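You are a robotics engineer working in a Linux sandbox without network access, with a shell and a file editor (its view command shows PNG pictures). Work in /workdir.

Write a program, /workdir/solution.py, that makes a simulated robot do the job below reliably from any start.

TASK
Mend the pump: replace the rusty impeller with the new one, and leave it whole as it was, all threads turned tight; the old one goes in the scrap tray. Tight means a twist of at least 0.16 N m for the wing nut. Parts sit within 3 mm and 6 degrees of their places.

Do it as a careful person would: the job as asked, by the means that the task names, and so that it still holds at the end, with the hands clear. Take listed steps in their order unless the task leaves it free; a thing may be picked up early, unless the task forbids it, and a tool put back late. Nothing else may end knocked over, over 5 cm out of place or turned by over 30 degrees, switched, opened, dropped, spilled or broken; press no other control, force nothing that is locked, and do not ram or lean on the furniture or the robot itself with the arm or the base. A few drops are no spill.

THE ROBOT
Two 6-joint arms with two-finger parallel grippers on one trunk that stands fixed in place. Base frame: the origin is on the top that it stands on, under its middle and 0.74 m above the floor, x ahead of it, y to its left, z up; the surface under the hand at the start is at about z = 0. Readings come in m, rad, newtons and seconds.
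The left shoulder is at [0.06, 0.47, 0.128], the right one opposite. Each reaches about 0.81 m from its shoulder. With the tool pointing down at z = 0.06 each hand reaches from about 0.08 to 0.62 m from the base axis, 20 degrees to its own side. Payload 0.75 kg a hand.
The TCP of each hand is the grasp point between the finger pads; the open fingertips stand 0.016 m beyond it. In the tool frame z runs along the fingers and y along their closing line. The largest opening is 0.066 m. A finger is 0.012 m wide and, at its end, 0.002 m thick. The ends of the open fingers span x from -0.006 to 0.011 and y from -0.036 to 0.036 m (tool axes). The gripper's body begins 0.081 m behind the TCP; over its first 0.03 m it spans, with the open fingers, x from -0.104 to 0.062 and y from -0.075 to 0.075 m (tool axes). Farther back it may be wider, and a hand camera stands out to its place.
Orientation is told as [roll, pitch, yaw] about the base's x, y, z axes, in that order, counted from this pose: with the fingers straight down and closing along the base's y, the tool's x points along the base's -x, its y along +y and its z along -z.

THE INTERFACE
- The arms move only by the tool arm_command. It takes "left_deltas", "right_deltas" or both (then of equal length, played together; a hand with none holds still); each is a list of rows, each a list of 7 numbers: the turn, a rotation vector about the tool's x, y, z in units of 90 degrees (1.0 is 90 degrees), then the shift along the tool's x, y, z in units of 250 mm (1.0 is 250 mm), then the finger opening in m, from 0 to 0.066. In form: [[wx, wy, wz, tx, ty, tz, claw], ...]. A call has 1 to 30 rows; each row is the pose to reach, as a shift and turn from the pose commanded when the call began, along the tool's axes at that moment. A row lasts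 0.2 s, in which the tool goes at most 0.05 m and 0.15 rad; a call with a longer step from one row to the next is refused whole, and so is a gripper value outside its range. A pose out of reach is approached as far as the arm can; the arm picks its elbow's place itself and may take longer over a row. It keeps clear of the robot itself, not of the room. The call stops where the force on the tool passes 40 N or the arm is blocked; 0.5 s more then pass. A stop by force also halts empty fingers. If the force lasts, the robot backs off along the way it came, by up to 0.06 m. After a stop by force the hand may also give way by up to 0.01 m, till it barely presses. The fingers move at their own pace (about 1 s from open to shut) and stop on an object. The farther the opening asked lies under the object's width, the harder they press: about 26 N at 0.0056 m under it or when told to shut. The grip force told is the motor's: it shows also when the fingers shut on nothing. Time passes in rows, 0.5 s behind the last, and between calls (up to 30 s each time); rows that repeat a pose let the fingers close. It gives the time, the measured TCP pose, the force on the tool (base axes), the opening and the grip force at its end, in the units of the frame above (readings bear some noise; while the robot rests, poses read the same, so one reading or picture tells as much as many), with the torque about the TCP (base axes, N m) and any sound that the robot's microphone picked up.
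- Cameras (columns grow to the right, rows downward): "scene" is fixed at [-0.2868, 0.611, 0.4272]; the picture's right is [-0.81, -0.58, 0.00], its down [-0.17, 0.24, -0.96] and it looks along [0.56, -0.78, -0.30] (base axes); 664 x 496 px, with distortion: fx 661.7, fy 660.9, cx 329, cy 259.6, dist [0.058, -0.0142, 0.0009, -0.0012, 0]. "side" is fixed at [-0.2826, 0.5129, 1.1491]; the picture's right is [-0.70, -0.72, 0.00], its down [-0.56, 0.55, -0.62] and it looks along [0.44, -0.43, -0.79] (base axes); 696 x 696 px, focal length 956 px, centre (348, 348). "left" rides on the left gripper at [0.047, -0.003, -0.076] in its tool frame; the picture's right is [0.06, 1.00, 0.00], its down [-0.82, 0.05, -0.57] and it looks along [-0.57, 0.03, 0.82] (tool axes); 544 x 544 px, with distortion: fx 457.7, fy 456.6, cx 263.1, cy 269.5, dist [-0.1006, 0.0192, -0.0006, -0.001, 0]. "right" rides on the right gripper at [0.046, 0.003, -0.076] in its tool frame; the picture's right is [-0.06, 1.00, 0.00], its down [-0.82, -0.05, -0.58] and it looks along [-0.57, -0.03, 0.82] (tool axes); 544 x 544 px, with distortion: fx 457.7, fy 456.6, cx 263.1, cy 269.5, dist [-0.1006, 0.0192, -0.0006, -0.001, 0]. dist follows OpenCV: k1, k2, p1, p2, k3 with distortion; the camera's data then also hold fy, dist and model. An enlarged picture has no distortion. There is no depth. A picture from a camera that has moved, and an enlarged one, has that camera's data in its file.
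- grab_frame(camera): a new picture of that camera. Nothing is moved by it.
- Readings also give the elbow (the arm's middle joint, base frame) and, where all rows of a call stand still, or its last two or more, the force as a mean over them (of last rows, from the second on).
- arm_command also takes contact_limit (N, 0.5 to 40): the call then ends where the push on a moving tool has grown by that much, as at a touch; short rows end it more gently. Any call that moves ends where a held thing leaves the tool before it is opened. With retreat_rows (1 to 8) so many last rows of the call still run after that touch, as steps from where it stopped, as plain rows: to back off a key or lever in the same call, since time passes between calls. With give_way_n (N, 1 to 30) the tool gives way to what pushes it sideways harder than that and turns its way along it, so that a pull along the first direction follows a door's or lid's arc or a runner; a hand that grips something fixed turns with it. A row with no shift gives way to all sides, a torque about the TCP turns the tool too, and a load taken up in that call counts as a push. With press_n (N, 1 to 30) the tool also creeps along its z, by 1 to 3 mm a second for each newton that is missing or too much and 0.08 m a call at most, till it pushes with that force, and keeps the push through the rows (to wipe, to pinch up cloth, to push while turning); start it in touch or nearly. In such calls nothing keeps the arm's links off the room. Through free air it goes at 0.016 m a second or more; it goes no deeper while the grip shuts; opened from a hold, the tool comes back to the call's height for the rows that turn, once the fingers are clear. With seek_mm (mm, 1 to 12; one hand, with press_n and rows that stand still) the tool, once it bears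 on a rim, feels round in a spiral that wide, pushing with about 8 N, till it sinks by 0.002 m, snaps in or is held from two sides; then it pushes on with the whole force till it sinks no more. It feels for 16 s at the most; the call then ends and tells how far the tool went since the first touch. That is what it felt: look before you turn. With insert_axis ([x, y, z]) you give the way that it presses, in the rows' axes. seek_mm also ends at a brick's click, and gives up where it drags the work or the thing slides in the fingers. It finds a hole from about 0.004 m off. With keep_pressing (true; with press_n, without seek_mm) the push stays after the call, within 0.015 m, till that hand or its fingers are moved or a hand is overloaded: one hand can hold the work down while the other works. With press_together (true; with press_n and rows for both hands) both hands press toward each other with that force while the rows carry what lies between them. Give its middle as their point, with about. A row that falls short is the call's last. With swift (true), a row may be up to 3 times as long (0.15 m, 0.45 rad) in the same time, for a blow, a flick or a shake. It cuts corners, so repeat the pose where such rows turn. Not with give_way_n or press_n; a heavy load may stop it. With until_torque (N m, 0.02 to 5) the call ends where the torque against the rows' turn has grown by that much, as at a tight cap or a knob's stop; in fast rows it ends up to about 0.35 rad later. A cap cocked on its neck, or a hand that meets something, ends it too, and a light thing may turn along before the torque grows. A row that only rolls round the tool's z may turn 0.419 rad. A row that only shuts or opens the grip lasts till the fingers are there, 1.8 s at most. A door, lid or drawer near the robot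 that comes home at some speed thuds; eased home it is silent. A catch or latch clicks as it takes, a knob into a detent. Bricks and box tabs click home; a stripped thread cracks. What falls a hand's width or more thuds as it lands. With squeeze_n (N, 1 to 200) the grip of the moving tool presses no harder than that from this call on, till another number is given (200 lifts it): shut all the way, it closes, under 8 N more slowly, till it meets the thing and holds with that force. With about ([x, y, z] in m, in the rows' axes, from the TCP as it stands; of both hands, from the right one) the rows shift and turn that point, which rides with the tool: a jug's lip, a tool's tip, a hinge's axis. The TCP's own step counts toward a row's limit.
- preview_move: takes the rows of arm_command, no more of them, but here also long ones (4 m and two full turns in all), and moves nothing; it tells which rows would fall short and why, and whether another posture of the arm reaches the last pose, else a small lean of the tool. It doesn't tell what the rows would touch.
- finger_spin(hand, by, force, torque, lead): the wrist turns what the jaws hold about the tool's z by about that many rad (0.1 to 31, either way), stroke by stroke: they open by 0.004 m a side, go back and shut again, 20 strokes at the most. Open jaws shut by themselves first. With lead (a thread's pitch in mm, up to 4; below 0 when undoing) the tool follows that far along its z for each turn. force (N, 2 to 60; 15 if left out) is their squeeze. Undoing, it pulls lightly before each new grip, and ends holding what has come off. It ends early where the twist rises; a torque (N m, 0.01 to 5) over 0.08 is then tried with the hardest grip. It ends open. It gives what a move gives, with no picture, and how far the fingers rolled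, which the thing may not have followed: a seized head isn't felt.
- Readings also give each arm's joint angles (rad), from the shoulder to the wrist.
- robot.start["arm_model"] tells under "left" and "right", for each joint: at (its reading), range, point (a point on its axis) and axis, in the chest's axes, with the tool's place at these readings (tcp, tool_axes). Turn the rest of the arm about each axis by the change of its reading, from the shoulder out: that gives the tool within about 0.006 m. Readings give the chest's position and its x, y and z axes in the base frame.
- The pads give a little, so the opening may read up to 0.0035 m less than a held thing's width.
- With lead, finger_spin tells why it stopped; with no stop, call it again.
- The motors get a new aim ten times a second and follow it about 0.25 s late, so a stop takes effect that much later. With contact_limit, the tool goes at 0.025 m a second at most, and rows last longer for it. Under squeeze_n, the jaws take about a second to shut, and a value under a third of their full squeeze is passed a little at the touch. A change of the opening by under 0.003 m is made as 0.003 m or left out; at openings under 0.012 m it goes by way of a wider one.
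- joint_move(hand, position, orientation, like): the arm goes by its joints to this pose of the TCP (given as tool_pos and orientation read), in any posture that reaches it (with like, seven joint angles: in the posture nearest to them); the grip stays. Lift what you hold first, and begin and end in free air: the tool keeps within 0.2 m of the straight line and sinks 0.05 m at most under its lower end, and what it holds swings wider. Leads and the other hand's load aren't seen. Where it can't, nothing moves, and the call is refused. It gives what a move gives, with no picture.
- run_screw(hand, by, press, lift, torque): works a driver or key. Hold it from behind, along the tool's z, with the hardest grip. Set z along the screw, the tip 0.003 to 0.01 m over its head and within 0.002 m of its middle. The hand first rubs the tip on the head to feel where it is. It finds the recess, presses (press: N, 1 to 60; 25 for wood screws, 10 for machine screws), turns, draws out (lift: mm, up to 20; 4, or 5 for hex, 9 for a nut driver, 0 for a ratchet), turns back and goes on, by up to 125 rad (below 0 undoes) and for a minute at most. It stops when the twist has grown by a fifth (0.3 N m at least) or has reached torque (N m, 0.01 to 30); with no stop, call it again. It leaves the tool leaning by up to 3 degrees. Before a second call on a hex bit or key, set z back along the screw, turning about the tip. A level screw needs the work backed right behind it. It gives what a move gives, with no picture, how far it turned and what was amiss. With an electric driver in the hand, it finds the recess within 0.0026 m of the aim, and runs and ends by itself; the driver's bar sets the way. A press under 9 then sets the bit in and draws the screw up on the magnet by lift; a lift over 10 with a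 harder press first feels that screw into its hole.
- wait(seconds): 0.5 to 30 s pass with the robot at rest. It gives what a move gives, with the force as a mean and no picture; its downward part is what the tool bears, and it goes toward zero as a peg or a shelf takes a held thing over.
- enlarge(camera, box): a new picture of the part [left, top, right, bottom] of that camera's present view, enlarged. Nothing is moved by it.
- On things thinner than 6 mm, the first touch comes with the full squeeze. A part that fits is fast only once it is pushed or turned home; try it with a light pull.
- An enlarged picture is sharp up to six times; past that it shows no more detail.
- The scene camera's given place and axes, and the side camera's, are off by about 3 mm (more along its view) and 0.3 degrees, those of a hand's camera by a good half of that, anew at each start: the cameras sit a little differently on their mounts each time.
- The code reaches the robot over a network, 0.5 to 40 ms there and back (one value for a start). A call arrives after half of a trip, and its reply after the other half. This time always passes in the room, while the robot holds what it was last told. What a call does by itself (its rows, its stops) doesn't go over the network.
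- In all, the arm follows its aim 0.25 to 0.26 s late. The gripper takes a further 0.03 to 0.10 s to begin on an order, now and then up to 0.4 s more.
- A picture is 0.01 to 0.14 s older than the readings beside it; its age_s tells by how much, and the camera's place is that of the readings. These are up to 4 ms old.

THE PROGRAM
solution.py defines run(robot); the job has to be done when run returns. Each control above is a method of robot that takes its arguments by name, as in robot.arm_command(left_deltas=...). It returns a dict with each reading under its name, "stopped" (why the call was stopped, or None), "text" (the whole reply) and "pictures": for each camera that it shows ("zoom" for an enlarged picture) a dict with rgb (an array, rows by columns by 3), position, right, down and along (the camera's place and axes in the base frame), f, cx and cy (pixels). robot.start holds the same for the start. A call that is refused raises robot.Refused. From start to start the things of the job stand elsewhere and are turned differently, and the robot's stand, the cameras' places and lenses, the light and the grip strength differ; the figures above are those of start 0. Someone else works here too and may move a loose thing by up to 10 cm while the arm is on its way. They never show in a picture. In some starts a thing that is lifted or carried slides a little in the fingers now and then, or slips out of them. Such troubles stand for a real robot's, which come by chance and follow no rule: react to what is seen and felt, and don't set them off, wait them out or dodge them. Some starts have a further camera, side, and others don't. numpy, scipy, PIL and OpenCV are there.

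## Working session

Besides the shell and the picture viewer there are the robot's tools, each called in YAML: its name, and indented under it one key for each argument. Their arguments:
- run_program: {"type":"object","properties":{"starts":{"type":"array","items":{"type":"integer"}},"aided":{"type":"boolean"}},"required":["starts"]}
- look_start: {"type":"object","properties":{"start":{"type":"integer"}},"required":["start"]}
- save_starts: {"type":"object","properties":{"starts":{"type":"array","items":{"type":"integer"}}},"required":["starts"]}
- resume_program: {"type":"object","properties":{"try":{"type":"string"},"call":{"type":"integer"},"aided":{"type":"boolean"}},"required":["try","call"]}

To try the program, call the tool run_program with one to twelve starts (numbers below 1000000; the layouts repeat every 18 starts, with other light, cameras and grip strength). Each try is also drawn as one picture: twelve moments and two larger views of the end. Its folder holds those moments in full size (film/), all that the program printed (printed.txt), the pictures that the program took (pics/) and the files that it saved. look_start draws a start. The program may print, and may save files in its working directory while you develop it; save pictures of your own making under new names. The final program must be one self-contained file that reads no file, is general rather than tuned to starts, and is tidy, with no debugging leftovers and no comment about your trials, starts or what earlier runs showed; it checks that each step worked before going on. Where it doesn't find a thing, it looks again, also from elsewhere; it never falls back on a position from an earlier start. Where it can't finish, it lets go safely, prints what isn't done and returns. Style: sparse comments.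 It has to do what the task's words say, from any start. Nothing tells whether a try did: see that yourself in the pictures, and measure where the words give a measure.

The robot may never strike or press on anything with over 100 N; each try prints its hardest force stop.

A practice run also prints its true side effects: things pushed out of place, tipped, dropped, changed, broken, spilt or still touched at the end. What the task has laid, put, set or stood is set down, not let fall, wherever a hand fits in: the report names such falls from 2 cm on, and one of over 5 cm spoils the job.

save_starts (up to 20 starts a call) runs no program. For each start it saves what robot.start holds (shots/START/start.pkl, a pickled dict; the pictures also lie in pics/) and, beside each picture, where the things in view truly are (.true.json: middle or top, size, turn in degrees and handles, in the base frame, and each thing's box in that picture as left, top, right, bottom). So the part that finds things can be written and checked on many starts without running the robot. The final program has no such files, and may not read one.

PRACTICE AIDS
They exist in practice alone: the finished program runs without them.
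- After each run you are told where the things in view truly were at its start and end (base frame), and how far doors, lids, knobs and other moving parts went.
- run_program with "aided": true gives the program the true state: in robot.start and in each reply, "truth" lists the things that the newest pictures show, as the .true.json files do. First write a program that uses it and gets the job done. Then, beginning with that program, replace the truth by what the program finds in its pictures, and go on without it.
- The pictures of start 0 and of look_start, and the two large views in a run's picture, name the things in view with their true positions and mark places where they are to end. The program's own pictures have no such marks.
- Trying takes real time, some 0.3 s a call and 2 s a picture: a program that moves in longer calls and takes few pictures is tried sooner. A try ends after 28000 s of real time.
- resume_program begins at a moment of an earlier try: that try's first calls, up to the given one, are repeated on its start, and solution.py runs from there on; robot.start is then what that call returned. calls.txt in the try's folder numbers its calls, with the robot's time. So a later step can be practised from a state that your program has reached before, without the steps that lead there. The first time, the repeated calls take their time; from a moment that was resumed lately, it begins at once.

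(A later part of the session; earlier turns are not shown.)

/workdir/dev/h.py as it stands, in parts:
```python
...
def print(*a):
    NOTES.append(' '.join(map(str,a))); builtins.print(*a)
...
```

```bash
cd /workdir && ls && ls src dev runs 2>/dev/null | head -150 && cat final.sh mk.sh && wc -l src/*
```

```text
__pycache__
dev
final.sh
mk.sh
pics
runs
shots
solution.py
src
src_034
src_037
src_043
src_047
src_052
src_053
src_054
src_057
start0
v
dev:
G.json
L.py
an1.py
an2.py
an3.py
an4.py
base0.py
cam0.py
drop.py
e1.py
e10.py
e11.py
e12.py
e2.py
e20.py
e3.py
e4.py
e5.py
e6.py
e7.py
e8.py
e9.py
ed.py
f.sh
fits1.pkl
fits2.pkl
full.py
g.sh
geo.py
h.py
kin0.py
kin1.py
lg.py
mont.py
noside.py
nutdrop.py
p.py
pics.py
rs.sh
sag.py
sag2.py
sagX.pkl
slips.py
sol_037.py
sol_054.py
st.py
st_014.py
state.py
t1.out
t1.py
t10.py
t11.py
t12.py
t13.py
t14.py
t15.py
t16.py
t17.py
t18.py
t19.py
t2.py
t21.py
t22.py
t23.py
t24.pkl
t24.py
t25.py
t26.py
t27.py
t28.py
t29.py
t3.py
t30.py
t31.py
t32.py
t4.py
t5.py
t6.py
t7.py
t8.py
t9.py
unused.py
x.py

runs:
002_start3
003_start0
004_start0
005_start0
006_start0
007_start0
008_start0
008_start1
008_start7
009_start13
009_start16
009_start8
010_start16
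011_start0
011_start1
011_start12
011_start7
012_start0
013_start0
014_start0
015_start0
016_start0
017_start0
018_start0
019_start0
020_start0
021_start0
022_start0
023_start0
023_start1
023_start14
023_start17
023_start2
023_start4
023_start8
023_start9
024_start2
025_start2
026_start2
027_start2
028_start2
029_start0
029_start14
029_start17
029_start2
029_start4
029_start9
030_start9
031_start9
032_start9
033_start9
034_start0
034_start1
034_start2
034_start3
034_start4
034_start5
034_start6
034_start7
035_start10
035_start11
035_start12
035_start13
035_start14
#!/bin/bash
cd /workdir; python3 - <<'P'
import glob,re
parts=[''.join(l for l in open(f) if not re.match(r'\s*note\(',l)).strip('\n') for f in sorted(glob.glob('src/[a-i]_*.py'))]
open('solution.py','w').write('\n\n\n'.join(parts)+'\n')
P
python3 -c "import solution"; wc -l solution.py; grep -n 'note' solution.py
#!/bin/bash
cd /workdir; cat src/[a-h]_*.py "$@" > solution.py; python3 -m py_compile solution.py
   92 src/a_head.py
   66 src/b_mesh.py
   89 src/c_parts.py
  249 src/d_vision.py
  234 src/e_arm.py
  304 src/f_bench.py
  406 src/g_hand.py
  379 src/h_job.py
   13 src/i_run.py
 1832 total
```

```bash
cd /workdir && diff -r src src_057 2>/dev/null; diff -r src dev/src_057; cat src/h_job.py
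```

```text
diff -r src/h_job.py src_057/h_job.py
256d255
<         highest, rise = -1.0, 5.5 * MM
260,262d258
<             if height < highest + 0.5 * MM:
<                 rise += 5 * MM  # a loose impeller slides back under the fingers, so go farther on one grip
<             highest = max(highest, height)
265c261
<             if self.work_loose(arm, over, rise if height < 9 * MM else max(rise, 9 * MM)):
---
>             if self.work_loose(arm, over, 5.5 * MM if height < 9 * MM else 9 * MM):


# ---------------------------------------------------------------- the job

class Job(Handling):
    PITCH = 1.25 * MM
    TIGHT = 0.5  # N m as read, which includes the wrist's own friction
    ON_VANES = 26.5 * MM

    def __init__(self, robot):
        super().__init__(robot)
        self.nuts = [Part(f"{side} wing nut", NUT, "grey", .018, .0157, .048) for side in ("left", "right")]
        self.cover = Part("cover", COVER, "grey", .029, .0291, .05)
        self.old = Part("rusty impeller", IMPELLER, "rust", .029, .0173, .034)
        self.new = Part("new impeller", IMPELLER, "brass", .029, .0175)
        self.parts = self.nuts + [self.cover, self.old, self.new, self.tray]

    def prepare(self):
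        views = self.survey()
        for part, y, z in zip(self.parts, (STUD, -STUD, 0, 0), (.102, .102, .092, .08)):
            part.pose = part.seat = self.pump @ frame((0, y, z - MIDDLE))
            part.seated = True
        self.new.seat = self.old.seat
        self.find_leaflet(views + [view for arm in self.arms for view in self.calibrate(arm)])
        for part in (self.tray, self.new):
            part.pose = next((upright(place) for place in self.hints(views, part)), None)

    def fitter(self, part):
        """The arm whose shoulder is nearer to the part's seat."""
        return min(self.arms, key=lambda arm: self.stretch(arm, part.seat))

    def handy(self, part, arm):
        """This arm, unless the part's seat is a long stretch for it."""
        fitter = self.fitter(part)
        return arm if self.stretch(arm, part.seat) < max(self.stretch(fitter, part.seat), 0.52) + 0.02 else fitter

    def look_at_seat(self, arm, part, rise):
        """The part's pose on its seat, where it may stand up to rise higher or lower than thought."""
        for yaw in (-0.3, -1.2):
            view = self.watch(arm, part.pose[:3, 3] + [0, 0, 0.01], part.pose[2, 3] + 0.055 + 0.6 * part.radius, yaw * arm.sign, part)
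            if part.model is not IMPELLER:
                del view.blockers[1:]
            prior = upright((*part.seat[:2, 3], part.pose[2, 3]))
            fit = locate(view, part.model, prior, (.001, .001, rise), [.0007, .0007, rise, .03, .03, 1], np.pi)
            note("seat", part.name, fit, part.seat)
            if fit.score > 0.8 * part.model.plain:
                return fit.pose
        if part.pose[2, 3] > part.seat[2, 3] + 0.005:
            part.seated, part.fallen, part.dropped = False, True, True
        raise Trouble(f"the {part.name} does not show on its seat")

    # ------------------------------------------------------------ wing nuts

    def nut_pose(self, nut, yaw):
        return upright(nut.seat[:3, 3] + [0, 0, max(nut.turns, 0) * self.PITCH], yaw)

    def take_hold(self, arm, nut):
        yaw = arm.middle + wrap(heading(self.look_at_seat(arm, nut, 0.002)) - arm.middle, np.pi)
        nut.pose = self.nut_pose(nut, yaw)
        self.close_on(arm, nut, yaw)

    def stroke(self, arm, nut, way, **options):
        """Turn the nut to the end of the wrist's half turn; way is 1 to undo, -1 to tighten. False if a twist ends it."""
        start = arm.yaw()
        free = arm.roll(start - arm.middle - way * np.pi / 2, **options)
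        nut.turns += (arm.yaw() - start) / (2 * np.pi)
        nut.pose = self.nut_pose(nut, arm.yaw())
        return free

    def regrip(self, arm, nut, way):
        yaw = arm.yaw() - way * np.pi
        self.let_go(arm, 0)
        nut.pose = self.nut_pose(nut, yaw)
        arm.roll(way * np.pi)
        arm.settle(pointing_down(nut.pose[:3, 3] + [0, 0, nut.height], yaw), 0.8 * MM, 1 * MM, tries=3)
        self.shut(arm, nut)

    @staticmethod
    def is_caught(arm):
        """A light pull on the nut."""
        rise = arm.bear(11, rows=3)[2]
        note("pull", rise)
        if rise < 2.5 * MM:
            arm.bear()
        return rise < 2.5 * MM

    def undo(self, nut):
        arm = self.fitter(nut)
        self.take_hold(arm, nut)
        while nut.turns < 12:
            self.stroke(arm, nut, 1)
            if nut.turns > 4.4 and not self.is_caught(arm):
                nut.seated, nut.thread = False, nut.turns
                note("turns", nut.turns)
                arm.move(lift(arm.pose, 0.015), step=0.006)
                self.check_grip(arm)
                return
            self.regrip(arm, nut, 1)
        raise Trouble(f"the {nut.name} does not come off")

    def start_nut(self, nut):
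        arm = self.bring(nut)
        seat = nut.seat @ upright((0, 0, 0), arm.middle + np.pi / 2 - heading(nut.seat @ inv(nut.grip)))
        goal = self.offer(arm, nut, COVERED_PUMP, seat, 0.0122)
        arm.sink(goal)
        note("on stud", gap(arm.pose, goal))
        arm.bear(-5, over=goal)
        nut.seated, nut.turns = True, nut.thread
        self.stroke(arm, nut, -1)
        if not self.is_caught(arm):
            nut.seated = False
            raise Trouble(f"the {nut.name} does not catch")
        return arm

    def is_tight(self, arm):
        """Twist on, step by step. True once the nut stands a twist well over the one asked for."""
        for _ in range(9):
            arm.send([arm.command @ upright((0, 0, 0), 0.04)] * 3)
            twist = arm.read("torque")[2]
            note("twist", twist, heading(arm.pose) / DEG)
            if twist > self.TIGHT:
                return True
        return False

    def screw_on(self, nut):
        if nut.seated:
            arm = self.fitter(nut)
            self.take_hold(arm, nut)
        else:
            arm = self.start_nut(nut)
            self.regrip(arm, nut, -1)
        for _ in range(30):
            if self.stroke(arm, nut, -1, step=0.4 if nut.turns > 2.5 else 0.2, until_torque=0.25):
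                self.regrip(arm, nut, -1)
            elif self.is_tight(arm):
                break
        else:
            raise Trouble(f"the {nut.name} does not get tight")
        note("tight at", nut.turns)
        self.let_go(arm)
        if nut.turns > 1.8:
            self.undo(nut)
            raise Trouble(f"the {nut.name} jams before it is down")
        nut.turns, nut.pose = 0.0, upright(nut.seat[:3, 3], heading(nut.pose))

    # ------------------------------------------------------------ putting parts on

    def bring(self, part):
        """Get the part into a hand that works well at its seat."""
        holder = part.arm or self.pick_up(part, self.fitter(part))
        arm = self.handy(part, holder)
        self.fetch(part, arm)
        return arm

    @staticmethod
    def like_seat(part, yaw):
        """Of the seat's like turns, the one that brings the hand nearest to this heading."""
        turn = yaw - heading(part.seat @ inv(part.grip))
        return part.seat @ upright((0, 0, 0), turn - wrap(turn, part.model.period))

    def line_up(self, arm, part, pump, seat, height):
        """Hold the part this high over its seat, by eye. Gives the hand's pose with the part seated."""
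        self.travel(arm, lift(seat @ inv(part.grip), height))
        for _ in range(3):
            view, shows = self.check_grip(arm)
            held = inv(part.grip)
            note("held", held[:3, 3], lean(DOWN @ held[:3, :3]))
            if not shows or lean(DOWN @ held[:3, :3]) > 0.1 or np.linalg.norm(held[:2, 3]) > 0.0035 or held[2, 3] > part.height + 0.008:
                self.put_aside(arm)
                raise Trouble(f"the {part.name} sits badly in the fingers")
            fit = Fit(view, pump, self.pump, self.pump, [.001] * 3 + [.004] * 3)
            note("pump", "pump", fit, self.pump)
            goal = (fit.pose if fit.score > 0.25 else self.pump) @ inv(self.pump) @ seat @ held
            miss = gap(lift(goal, height), arm.pose)
            arm.settle(lift(goal, height), 0.5 * MM, tries=8)
            if np.abs(miss * [1, 1, 0.5, .03, .03, .03]).max() < 1.5 * MM:
                break
        return goal

    def offer(self, arm, part, pump, seat, tip):
        """Start the part on its studs or shaft, which it meets tip above its seat; feel round if it rests on them."""
        goal = self.line_up(arm, part, pump, seat, tip + 0.0035)
        for x, y in ((0, 0), (0, 0), (1, 0), (-1, 0), (0, 1), (0, -1)):
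            aim = nudge(goal, np.array([1.2 * x, 1.2 * y, tip / MM - 4, 0, 0, 0]) * MM)
            for _ in range(2):
                arm.settle(aim, 0.5 * MM, 1.5 * MM, tries=3)
                note("enter", part.name, gap(arm.pose, goal), arm.read("contact_force"))
                if arm.pose[2, 3] < goal[2, 3] + tip - 2 * MM and np.linalg.norm(gap(arm.pose, goal)[:2]) < 2.5 * MM:
                    return goal
        raise Trouble(f"the {part.name} does not go on")

    # ------------------------------------------------------------ cover

    def uncover(self, cover):
        arm = self.fitter(cover)
        self.close_on(arm, cover, self.best_yaw(arm, cover.seat[:3, 3] + [0, 0, cover.height], cover.opening))
        cover.seated = False
        arm.move(lift(arm.pose, 0.035), step=0.005)
        self.check_grip(arm)

    def fit_cover(self):
        cover = self.cover
        arm = self.bring(cover)
        awkward = abs(arm.yaw(cover.seat @ inv(cover.grip)) - arm.middle) > 2
        seat = self.like_seat(cover, -0.3 * arm.sign) if awkward else cover.seat
        goal = self.offer(arm, cover, OPEN_PUMP, seat, 0.0183)
        arm.move(lift(goal, 0.002), step=0.004)
        height = arm.sink(goal) - goal[2, 3]
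        note("cover", height, gap(arm.pose, goal))
        if height > 1.8 * MM:
            raise Trouble("the cover does not go down on the housing")
        self.let_go(arm)
        cover.pose, cover.seated = seat, True

    # ------------------------------------------------------------ impellers

    def impeller_height(self, arm, part):
        height = self.look_at_seat(arm, part, 0.008)[2, 3] - part.seat[2, 3]
        part.pose = lift(part.seat, height)
        return height

    def set_right(self, part, wanted):
        off = gap(part.pose, part.seat)
        if part is not self.cover and np.linalg.norm(off[:2]) < 2.5 * MM and off[2] < 15 * MM and lean(part.pose) < 5 * DEG:
            part.seated, part.dropped, part.turns = True, False, part.thread
            raise Trouble(f"the {part.name} has slid onto its seat")
        super().set_right(part, wanted)

    @staticmethod
    def work_loose(arm, over, rise):
        """Rock the impeller from side to side under a light pull, which walks it up a tight shaft. True once it is off."""
        start, pull, shove = arm.pose[2, 3], 5.0, 8.0
        for side in (1, -1) * 14:
            gain = arm.exert(arm.level(over) @ frame(R=rot([0.065 * side, 0, 0])), shove * side * over[:3, 1] + [0, 0, pull])[2]
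            pull = np.clip(pull + np.clip(0.5 - gain / MM, -1, 0.4), 2, 14)
            shove *= np.clip(24 / (np.linalg.norm(arm.read("contact_force")[:2]) + 1), 0.9, 1.03)
            if arm.pose[2, 3] - start > rise:
                break
        note("rocked", arm.pose[2, 3] - start, gap(arm.pose, over), pull, shove)
        for _ in range(8):
            if arm.pose[2, 3] > over[2, 3] + 0.024:
                return True
            if arm.bear(max(pull, 7) + 3, over=over)[2] < 1.5 * MM:
                break
        return False

    def extract(self, old):
        arm = self.handy(old, self.arm_for(self.tray.pose[:3, 3]))
        away = old.seat[:2, 3] - arm.points[0, :2]
        over = pointing_down(old.seat[:3, 3] + [0, 0, old.height], np.arctan2(away[1], away[0]) + arm.sign * np.pi / 2)
        height = self.impeller_height(arm, old)
        self.travel(arm, lift(over, height + 0.03))
        arm.grip(0.026)
        arm.settle(lift(over, height + 0.03), 1 * MM, 3 * MM, tries=4)
        arm.move(lift(over, height + 0.002), step=0.008)
        highest, rise = -1.0, 5.5 * MM
        for _ in range(20):
            height = arm.sink(over) - old.seat[2, 3] - self.ON_VANES
            note("impeller at", height)
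            if height < highest + 0.5 * MM:
                rise += 5 * MM  # a loose impeller slides back under the fingers, so go farther on one grip
            highest = max(highest, height)
            old.pose = lift(old.seat, height)
            self.shut(arm, old)
            if self.work_loose(arm, over, rise if height < 9 * MM else max(rise, 9 * MM)):
                old.seated = False
                old.grip[2, 3] += 2 * MM
                arm.move(lift(over, 0.035), step=0.006)
                self.check_grip(arm)
                return
            arm.bear(over=over)
            old.arm = arm.held = None
            arm.grip(0.026)
        raise Trouble("the rusty impeller does not come off")

    def scrap(self):
        old, tray = self.old, self.tray
        if old.seated:
            self.extract(old)
        for _ in range(5):
            if old.arm is None:
                self.find(old, self.find(tray))
                if self.in_tray(old.foot) and not old.dropped:
                    return
            arm = self.arm_for(tray.pose[:3, 3])
            self.fetch(old, arm)
            if self.find(tray, arm) is arm:
                pose, view = self.hover(arm, self.floor(old, tray.pose[:3, 3]), 0.035)
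                fit = locate(view, TRAY, tray.pose, (.004, .004, 0), self.STANDING, 0.05)
                note("tray", tray.name, fit, tray.pose)
                if fit.score > TRAY.plain:
                    self.set_down(arm, pose)
        raise Trouble("the rusty impeller is not in the scrap tray")

    @staticmethod
    def push_on(arm, goal):
        """Push the impeller down its shaft, harder while it does not give, then with a wiggle. Gives the height it ends at."""
        push, stalls, lowest, forces = 8.0, 0, arm.pose[2, 3] - goal[2, 3], []
        for side in (1, -1) * 30:
            entering = lowest > 13.5 * MM
            wiggle = np.array([0, 0, 0.03 * stalls] if entering else [0.015 * min(stalls, 4), 0, 0]) * side
            arm.exert(arm.level(goal) @ frame(R=rot(wiggle)), (0, 0, -push))
            forces.append(arm.read("contact_force")[2])
            off = gap(arm.pose, goal)
            if np.linalg.norm(off[:2]) > 3.5 * MM:
                return np.inf
            if arm.stopped:
                push, stalls = push - 5, stalls + 1
            elif off[2] < lowest - 0.3 * MM:
                lowest, stalls = off[2], stalls * (not entering) // 2
            elif max(forces[-2:]) < (17 if entering else 28) and push < 36:
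                push += 3
            else:
                stalls += 1
            if stalls > (0 if lowest < 1.2 * MM else 7):
                break
        note("pushed", off, push, forces[-1], stalls)
        return lowest

    def fit_impeller(self):
        new, arm = self.new, self.fitter(self.new)
        if not new.seated:
            arm = self.bring(new)
            goal = self.offer(arm, new, OPEN_PUMP, self.like_seat(new, -0.3 * arm.sign), 0.0186)
            if self.push_on(arm, goal) > 11 * MM:
                raise Trouble("the new impeller does not go down the shaft")
            new.seated = True
            self.let_go(arm)
        for _ in range(3):
            if self.impeller_height(arm, new) < 1.4 * MM:
                return
            self.close_on(arm, new, -0.3 * arm.sign)
            self.push_on(arm, new.seat @ inv(new.grip))
            self.let_go(arm)
        raise Trouble("the new impeller does not go home")

    # ------------------------------------------------------------ the order of things

    def take_off(self, part, unseat):
        if part.seated:
            unseat(part)
        if part.arm or part.dropped:
            self.put_aside(part.arm or self.pick_up(part))

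    def clear_hands(self):
        for arm in self.arms:
            if arm.held:
                self.put_aside(arm)
            self.park(arm)

    def lay_down(self):
        """Lower whatever is still held till it rests on something, and let go."""
        for arm in self.arms:
            if arm.held:
                arm.sink(arm.pose)
                self.let_go(arm)

    def steps(self):
        return [("find the pump", self.prepare),
                *[(f"find the {part.name}", self.find, part) for part in (self.new, self.tray)],
                *[(f"take off the {nut.name}", self.take_off, nut, self.undo) for nut in self.nuts],
                ("take off the cover", self.take_off, self.cover, self.uncover),
                ("put the rusty impeller in the scrap tray", self.scrap),
                ("fit the new impeller", self.fit_impeller),
                ("fit the cover", self.fit_cover),
                *[(f"screw on the {nut.name}", self.screw_on, nut) for nut in self.nuts],
                *[(f"check that the {nut.name} is tight", self.screw_on, nut) for nut in self.nuts],
                ("check the scrap tray", self.scrap)]

    def attempt(self, name, step, *arguments, tries=12):
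        for k in range(tries):
            try:
                if k:
                    self.recover()
                step(*arguments)
                return True
            except (Trouble, self.link.robot.Refused, ValueError, IndexError) as trouble:
                print(f"While trying to {name}: {trouble}")
        return Falsediff: dev/src_057: No such file or directory
```

```bash
cd /workdir && cat dev/h.py dev/full.py dev/noside.py && ./mk.sh dev/h.py dev/full.py && python3 -c "import solution; print('ok')"
```

```text
import pickle,time,base64,zlib,builtins
np.set_printoptions(linewidth=200,suppress=True,precision=2)
NOTES=[]; LOUD=False; LOG=[]; PICS=[]; STATES={}; DEV=dict(calls=0,truth={},job=None)
def print(*a):
    NOTES.append(' '.join(map(str,a))); builtins.print(*a)
def mm(d): return (np.array(d)*[1e3,1e3,1e3,57.3,57.3,57.3][:len(d)]).round(1)
def _things(r):
    t=r.get('truth'); return (t['things'] if isinstance(t,dict) else t) or []
def truepose(name,near=None):
    j=DEV['job']; key={'cover':'pump cover'}.get(name,'wing nut' if 'nut' in name else name); c=[x for x in DEV['truth'] if x['name']==key and 'centre' in x]
    if not c: return None
    off=DEV.get('off',np.zeros(3))
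    x=min(c,key=lambda x:np.linalg.norm(np.array(x['centre'])+off-near[:3,3]))
    return upright(np.array(x['centre'])+off-[0,0,{'wing nut':.0111,'pump cover':.017}.get(key,.014)],(x['yaw']+(0 if 'tray' in key else 90))*DEG),x['tilt']
def note(*a):
    out=[]
    for i,x in enumerate(a):
        if isinstance(x,Fit):
            out.append('score %.2f share %.2f %s'%(x.score,x.share,mm(gap(x.pose,a[i+1]))))
            t=truepose(a[1],x.pose) if DEV['truth'] else None
            if PICS: PICS[-1].setdefault('fits',[]).append((a[0],a[1],x.pose,a[i+1],x.score))
            if t and (t[1]>4 or a[0]=='anyhow'):
                h=np.array([0,0,.0111 if 'nut' in a[1] else .017 if 'cover' in a[1] else .014]); out.append('| mid %s lean %.0f tilt %s z %.0f'%(mm(carry(x.pose,h)-t[0][:3,3]-h),lean(x.pose)/DEG,t[1],1e3*(t[0][2,3]+h[2])))
            elif t: d=mm(gap(x.pose,t[0])); d[5]=wrap(d[5],60 if 'imp' in a[1] else 180); out.append('| true %s tilt %s'%(d,t[1]))
            break
        out.append(str(mm(x)) if isinstance(x,np.ndarray) else '%.4f'%x if isinstance(x,float) else str(x))
    NOTES.append(' '.join(['[%d]'%DEV['calls']]+out)); LOUD and builtins.print(NOTES[-1])
_do=Link.do
def do(self,control,**k):
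    r=_do(self,control,**k); DEV['calls']+=1
    j=DEV['job']; e={x:y for x,y in r.items() if x not in('pictures','truth')}; e['n']=DEV['calls']; e['k']=k; e['control']=control
    if j: e['pose']={a.side:a.pose for a in j.arms if a.side+'_deltas' in k}
    LOG.append(e)
    DEV['stops']=DEV.get('stops',0)+bool(r['stopped'])
    if r['stopped']: (note if 'torque grew' in r['stopped'] or DEV['stops']>9 else print)('[%d] STOP'%DEV['calls'],r['stopped'][:70])
    for l in r['text'].split('\n'):
        if 'heard' in l.lower(): note(l)
    return r
Link.do=do
def picture(self,camera):
    r=self.robot.grab_frame(camera=camera); DEV['calls']+=1; DEV['truth']=_things(r); p=r['pictures'][camera]
    q=dict(p); q['rgb']=None; q['jpg']=cv2.imencode('.png',p['rgb'])[1]
    PICS.append(dict(n=DEV['calls'],h=camera,pic=q,truth=DEV['truth'])); return p
Link.picture=picture
_look=Arm.look
def look(self):
    v=_look(self); PICS[-1].update(cam=v.pose,tool=self.pose,w=self.read('width'),held=self.held and (self.held.name,self.held.grip)); return v
Arm.look=look
def show(a,tag=''):
    r=a.link.now; P=a.pose
    print('[%d]'%DEV['calls'],tag,(P[:3,3]*1e3).round(1),'yaw %.1f'%(heading(P)*57.3),'F',a.read('contact_force'),'T',a.read('torque'),'w',a.read('width'),a.read('grip_force'))
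MODELS=dict(NUT=NUT,COVER=COVER,IMPELLER=IMPELLER,TRAY=TRAY)
import io
class _P(pickle.Pickler):
    def persistent_id(s,o):
        if isinstance(o,Link): return 'link'
        if isinstance(o,Model): return [k for k,v in globals().items() if v is o and k.isupper()][0]
        if isinstance(o,type) and o.__name__ in('Arm','Part'): return o.__name__
def checkpoint(job,name):
    b=io.BytesIO(); _P(b).dump(({k:v for k,v in job.__dict__.items() if k!='sides'},DEV.get('off'))); STATES[name]=(DEV['calls'],b.getvalue()); note('==== %s, t=%.0f'%(name,job.link.now['time_s']))
def restore(robot,blob,calls):
    job=Job.__new__(Job); link=Link(robot); DEV['calls']=calls; link.do('wait',seconds=0.5)
    class U(pickle.Unpickler):
        def persistent_load(s,i): return link if i=='link' else globals()[i]
    d,DEV['off']=U(io.BytesIO(zlib.decompress(base64.b64decode(blob)))).load(); job.__dict__.update(d); DEV['job']=job
    job.sides=itertools.cycle((-0.3,-1.3,0.5))
    for p in job.parts:
        for k,v in Part(p.name,p.model,p.colour,p.height).__dict__.items(): p.__dict__.setdefault(k,v)
    return job
def offset(job,robot):
    c=[x for x in _things(robot.start) if x['name']=='pump cover']
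    if c: DEV['off']=(job.pump[:3,3]-c[0]['centre'])*[1,1,0]; note('offset',mm(DEV['off']),heading(job.pump)*57.3)
def dump(): open('notes.txt','w').write('\n'.join(NOTES)+'\n'); pickle.dump((PICS,dict(log=LOG,states=STATES,off=DEV.get('off'),pump=DEV['job'].pump)),open('pics.pkl','wb'))
def guarded(f):
    def run(robot):
        try: f(robot)
        except Exception:
            import traceback; print(traceback.format_exc())
        dump()
    return run
_recover=Job.recover
def recover(self):
    checkpoint(self,'t%d'%DEV['calls'])
    if any(p.fallen for p in self.parts):
        for p in self.parts:
            if p.fallen: note('fell',p.name,'at',mm(p.pose[:3,3]),'pump',mm(self.pump[:3,3]))
    _recover(self)
Job.recover=recover
def go(job,first=0):
    for i,s in enumerate(job.steps()):
        if i<first: continue
        if not job.attempt(*s,tries=8): print('FAILED',s[0]); return
        if i==0: offset(job,job.link.robot)
        checkpoint(job,'s%d'%i)
    job.clear_hands(); print('done',DEV['calls'],job.link.now['time_s'])
@guarded
def run(robot):
    job=DEV['job']=Job(robot); go(job)
_linit=Link.__init__
def linit(self,robot):
    _linit(self,robot); self.start=dict(self.start); self.start['pictures']={k:v for k,v in self.start['pictures'].items() if k!='side'}
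Link.__init__=linit
ok
```

```bash
cd /workdir && cat src/a_head.py src/e_arm.py src/i_run.py
```

```text
"""Replace a pump's impeller.

Every part has a small mesh model whose edges are fitted to the pictures. The same fits calibrate
the arms, whose readings are some millimetres and degrees off, and show how a part sits in the fingers.
"""
import contextlib
import itertools

import cv2
import numpy as np
from scipy.spatial.transform import Rotation

MM = 1e-3
DEG = np.pi / 180
DOWN = np.diag([-1.0, 1.0, -1.0])


class Trouble(Exception):
    """A step went wrong."""


class Unreachable(Trouble):
    """The hand can't get to a pose."""


# ---------------------------------------------------------------- poses

def rot(vector):
    return cv2.Rodrigues(np.asarray(vector, float))[0]


def rotvec(R):
    return Rotation.from_matrix(R[:3, :3]).as_rotvec()


def frame(p=(0, 0, 0), R=np.eye(3)):
    M = np.eye(4)
    M[:3, :3], M[:3, 3] = R, p
    return M


def upright(p, yaw=0.0):
    return frame(p, rot([0, 0, yaw]))


def pointing_down(p, yaw=0.0):
    return frame(p, rot([0, 0, yaw]) @ DOWN)


def inv(M):
    return frame(-M[:3, :3].T @ M[:3, 3], M[:3, :3].T)


def carry(M, points):
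    return np.asarray(points) @ M[:3, :3].T + M[:3, 3]


def nudge(M, d):
    """M shifted by d[:3] and turned by d[3:] about its own origin, in the parent's axes."""
    return frame(M[:3, 3] + d[:3], rot(d[3:]) @ M[:3, :3])


def lift(M, height):
    return nudge(M, np.array([0, 0, height, 0, 0, 0]))


def gap(A, B):
    """The nudge that takes B to A."""
    return np.r_[A[:3, 3] - B[:3, 3], rotvec(A[:3, :3] @ B[:3, :3].T)]


def heading(M):
    """Turn about the vertical, of an upright part or of a hand that points down."""
    return np.arctan2(-M[0, 1], M[1, 1])


def lean(M):
    return np.arccos(np.clip(M[2, 2], -1, 1))


def wrap(angle, period=2 * np.pi):
    return (angle + period / 2) % period - period / 2


def unit(v):
    return v / np.maximum(np.linalg.norm(v, axis=-1, keepdims=True), 1e-12)


def swing(a, b):
    """The shortest turn that takes the unit vector a to b."""
    axis = np.cross(a, b)
    return rot(unit(axis) * np.arctan2(np.linalg.norm(axis), np.dot(a, b)))
# ---------------------------------------------------------------- arms

class Link:
    """The robot, and its newest readings."""

    def __init__(self, robot):
        self.robot, self.start, self.now = robot, robot.start, robot.start

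    def do(self, control, **arguments):
        self.now = getattr(self.robot, control)(**arguments)
        return self.now

    def picture(self, camera):
        return self.robot.grab_frame(camera=camera)["pictures"][camera]


class Arm:
    """One arm, moved in true poses: joint errors are learnt from pictures, sag and friction are fed forward."""

    JOINTS = [0, 1, 3, 4, 5, 6]
    FRICTION = np.array([5.0, 11.0, 7.5, 2.3, 2.5, 6.0]) * 1e-3
    STIFFNESS = np.array([43, 230, 200, 10, 37, 26])
    STILL = np.array([0.9, 1.5, 2.0, 2.0, 2.0, 4.0]) * 1e-3
    # Spreads of the errors: joint zeros, joint flex under the weight, the arm's base, the camera's mount.
    SPREAD = np.array([.012, .015, .015, .035, .035, .05] + [1e-6, .02, .03, .05, .05, 1e-6]
                      + [.008, .008, .002, .002, .002, .02] + [.0004] * 3 + [.003] * 3)

    def __init__(self, link, side):
        self.link, self.side, self.sign = link, side, 1 if side == "left" else -1
        self.middle = -self.sign * np.pi / 4
        model = link.start["arm_model"][side]
        chest = [0, 0, link.start["chest position"][2]]
        self.zero = np.array(model["at"])[self.JOINTS]
        self.range = np.array(model["range"])[self.JOINTS]
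        self.points = np.array(model["point"])[self.JOINTS] + chest
        self.axes = unit(np.array(model["axis"])[self.JOINTS])
        self.home = frame(np.add(model["tcp"], chest), Rotation.from_matrix(np.transpose(model["tool_axes"])).as_matrix())
        self.mount = inv(self.reading) @ View(link.start["pictures"][side]).pose
        self.errors, self.anchor, self.sightings, self.lens_places = np.zeros(24), np.zeros(3), [], []
        self.command, self.opening, self.held, self.stopped = self.reading, self.read("width"), None, None

    def read(self, name):
        return self.link.now[f"{self.side}_{name}"]

    @property
    def reading(self):
        return frame(self.read("tool_pos"), Rotation.from_euler("xyz", self.read("orientation")).as_matrix() @ DOWN)

    @property
    def joints(self):
        return self.solve(self.reading, np.array(self.read("joint angles"))[self.JOINTS], self.nominal)

    @property
    def pose(self):
        return self.actual(self.joints)[0]

    def yaw(self, M=None):
        """Heading of the hand, counted within the range of this wrist."""
        return self.middle + wrap(heading(self.pose if M is None else M) - self.middle)

    def nominal(self, q):
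        """Tool pose and Jacobian of the arm as drawn."""
        M, axes, points = np.eye(4), [], []
        for axis, point, angle in zip(self.axes, self.points, q - self.zero):
            axes.append(M[:3, :3] @ axis)
            points.append(carry(M, point))
            R = rot(axis * angle)
            M = M @ frame(point - R @ point, R)
        M = M @ self.home
        return M, np.vstack([np.cross(axes, M[:3, 3] - points).T, np.transpose(axes)])

    def actual(self, q):
        M, J = self.nominal(q + self.errors[:6] + self.errors[6:12] * self.nominal(q)[1][2])
        return nudge(frame(self.anchor), self.errors[12:18]) @ frame(-self.anchor) @ M, J

    def solve(self, M, q, model=None):
        for _ in range(40):
            pose, J = (model or self.actual)(q)
            miss = gap(M, pose)
            if np.abs(miss).max() < 1e-5:
                break
            step = np.linalg.solve(J.T @ J + 1e-6 * np.eye(6), J.T @ miss)
            q = q + step * min(1, 0.4 / np.abs(step).max())
        return q

    def posture(self, M):
        """Joint angles for a pose that points roughly down, or None if it is out of easy reach."""
        q = self.zero.copy()
        q[5] += self.axes[5, 2] * wrap(heading(M) - heading(self.home))
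        q = self.solve(M, q)
        room = np.minimum(q - self.range[:, 0], self.range[:, 1] - q)
        return q if np.abs(gap(M, self.actual(q)[0])).max() < 1e-4 and room.min() > 0.08 and min(room[2], q[4]) > 0.3 else None

    def sag(self, q):
        return np.array([0, -6.6 - 57.5 * self.nominal(q)[1][2, 1], 13, 0, -1, 0]) * 1e-3

    def send(self, poses, **options):
        """Command these nominal poses, one a row."""
        path = [self.command]
        for M in poses:
            start, step = path[-1], gap(M, path[-1])
            roll = np.linalg.norm((inv(start) @ M)[:3, 2:] - [[0, 0], [0, 0], [1, 0]]) < 1e-9
            n = int(max(np.linalg.norm(step[:3]) / 0.048, np.linalg.norm(step[3:]) / (0.41 if roll else 0.145))) + 1
            path += [nudge(start, step * k / n) for k in range(1, n)] + [M]
        for i in range(1, len(path), 30):
            steps = [inv(self.command) @ M for M in path[i:i + 30]]
            rows = [[*(rotvec(D) / (np.pi / 2)).tolist(), *(D[:3, 3] / 0.25).tolist(), float(self.opening)] for D in steps]
            self.link.do("arm_command", **{self.side + "_deltas": rows}, **options)
            self.command = path[i:i + 30][-1]
            self.stopped = self.link.now["stopped"]
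            if self.stopped:
                self.jump(self.pose)
            if self.held and self.opening == 0 and self.read("width") < 1.2 * MM:
                self.lose()
            if self.stopped:
                return False
        return True

    def lose(self):
        part, self.held = self.held, None
        part.arm = None
        if not part.seated:
            part.pose, part.fallen, part.dropped, part.awry = self.pose @ part.grip, True, True, False
        raise Trouble(f"the {part.name} slipped out of the fingers")

    def jump(self, M):
        """A move by the joints, through free air. It also tells the program again what the arm is aiming at."""
        q = self.solve(M, self.joints)
        self.command = self.nominal(q - self.sag(q))[0]
        self.link.do("joint_move", hand=self.side, position=self.command[:3, 3].tolist(),
                     orientation=Rotation.from_matrix(self.command[:3, :3] @ DOWN).as_euler("xyz").tolist(),
                     like=np.insert(q, 2, 0).tolist())

    def move(self, *targets, step=0.03, **options):
        """Straight lines through these poses."""
        q, start, rows = self.joints, self.pose, []
        for M in targets:
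            span = gap(M, start)
            n = int(max(np.linalg.norm(span[:3]) / step, np.linalg.norm(span[3:]) / 0.12)) + 1
            for k in range(1, n + 1):
                goal = self.solve(nudge(start, span * k / n), q)
                way = np.sign(goal - q) * (np.abs(goal - q) > self.STILL / n)
                q = goal
                rows.append(self.nominal(q + way * self.FRICTION - self.sag(q))[0])
            start = M
        return self.send(rows, **options)

    def settle(self, M, within=0.6 * MM, height=1.5 * MM, tries=12):
        """Creep up on a pose against the joints' friction."""
        goal = self.solve(M, self.joints)
        extra, last = np.zeros(6), np.zeros(6)
        for _ in range(tries):
            miss = gap(M, self.pose)
            if np.linalg.norm(miss[:2]) < within and abs(miss[2]) < height and np.abs(miss[3:]).max() < 0.015:
                return True
            q = self.joints
            way = np.sign(goal - q) * (np.abs(goal - q) > self.STILL)
            extra = np.where(way == last, np.clip(extra + 0.7 * (goal - q), -0.012, 0.012), 0) * np.abs(way)
            last = way
            self.send([self.nominal(np.where(way != 0, goal + way * self.FRICTION + extra, q) - self.sag(q))[0]])
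        return False

    def level(self, M):
        """The pose M, at the hand's present height."""
        return lift(M, self.pose[2, 3] - M[2, 3])

    def exert(self, M, force, twist=0.0, rows=2):
        """For a moment, stand at M with this force and this twist about the vertical; gives how the hand moved."""
        before, q = self.pose, self.solve(M, self.joints)
        give = self.nominal(q)[1].T @ [*force, 0, 0, twist] / self.STIFFNESS
        self.send([self.nominal(q - self.sag(q) + give)[0]] * rows)
        return gap(self.pose, before)

    def bear(self, force=0.0, twist=0.0, over=None, rows=2):
        """Pull up, push down or twist, where the hand stands or in line with the pose over."""
        return self.exert(self.pose if over is None else self.level(over), (0, 0, force), twist, rows)

    def sink(self, over):
        """Go down in line with this pose till the hand rests on something; gives its height."""
        push, limit = 5.0, 17.5
        for _ in range(30):
            if self.bear(-push, over=over)[2] < -0.5 * MM:
                limit = min(limit, push + 5)
            elif push < limit:
                push += 2.5
            else:
                break
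        return self.pose[2, 3]

    def roll(self, angle, step=0.4, **options):
        n = int(abs(angle) / step) + 1
        return self.send([self.command @ upright((0, 0, 0), angle * k / n) for k in range(1, n + 1)], **options)

    def grip(self, opening, **options):
        self.opening = opening
        self.send([self.command], **options)
        return self.read("width")

    def look(self):
        view = View(self.link.picture(self.side), self.pose @ nudge(np.eye(4), self.errors[18:]) @ self.mount)
        view.joints = self.joints
        view.blockers = [(finger_model(self.read("width")), self.pose)]
        if self.held:
            view.blockers.append((self.held.model, self.pose @ self.held.grip))
        return view

    def find_fingers(self, view):
        """Correct the camera's place on the hand by where the fingers show, in this picture and the earlier ones."""
        fingers, pose = view.blockers.pop(0)
        fit = max((Fit(view, fingers, pose @ frame(z * Z), pose, [0.004] * 3 + [1e-4] * 3, (12, 9, 6, 4, 3, 2, 1.5, 1.5))
                   for z in (-0.004, 0, 0.004)), key=lambda f: f.score)
        note("fingers", fit.score, (inv(pose) @ fit.pose)[:3, 3])
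        if fit.score > 0.35:
            self.lens_places.append((inv(fit.pose @ nudge(np.eye(4), self.errors[18:])) @ view.pose)[:3, 3])
            self.mount[:3, 3] = np.median(self.lens_places, 0)

    def learn(self, view, fit, truth):
        """Take in one more sighting of the pump, whose pose is truth, and estimate the arm's errors anew."""
        self.find_fingers(view)
        noise = 6 * np.linalg.inv(fit.information + np.eye(6)) + np.diag([0.25 * MM] * 3 + [0.1 * DEG] * 3) ** 2
        self.sightings.append((view.joints, inv(view.pose) @ fit.pose, np.linalg.inv(noise)))
        self.anchor = truth[:3, 3]
        for k in range(4):
            H, b = np.diag(self.SPREAD ** -2.0), -self.errors * self.SPREAD ** -2.0
            for q, seen, weight in self.sightings:
                tool, J = self.actual(q)
                pump = tool @ nudge(np.eye(4), self.errors[18:]) @ self.mount @ seen
                lever = np.eye(6)
                lever[:3, 3:] = np.cross(np.eye(3), pump[:3, 3] - tool[:3, 3]).T
                A = np.hstack([lever @ J, lever @ J * J[2], np.eye(6), lever @ np.kron(np.eye(2), tool[:3, :3])])
                miss = gap(truth, pump)
                weight = weight / (1 + (miss @ weight @ miss / 30 if len(self.sightings) > 3 and k else 0))
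                H, b = H + A.T @ weight @ A, b + A.T @ weight @ miss
            self.errors = self.errors + np.linalg.solve(H, b)


def run(robot):
    job = Job(robot)
    steps = job.steps()
    while steps and job.attempt(*steps[0]):
        steps.pop(0)
    if steps:
        job.attempt("let go", job.recover, tries=2)
    if not job.attempt("clear the hands", job.clear_hands, tries=3):
        job.attempt("let go", job.lay_down, tries=1)
        steps.append(("clear the hands",))
    print("Not done: " + "; ".join(step[0] for step in steps) if steps else "The pump is mended.")
```

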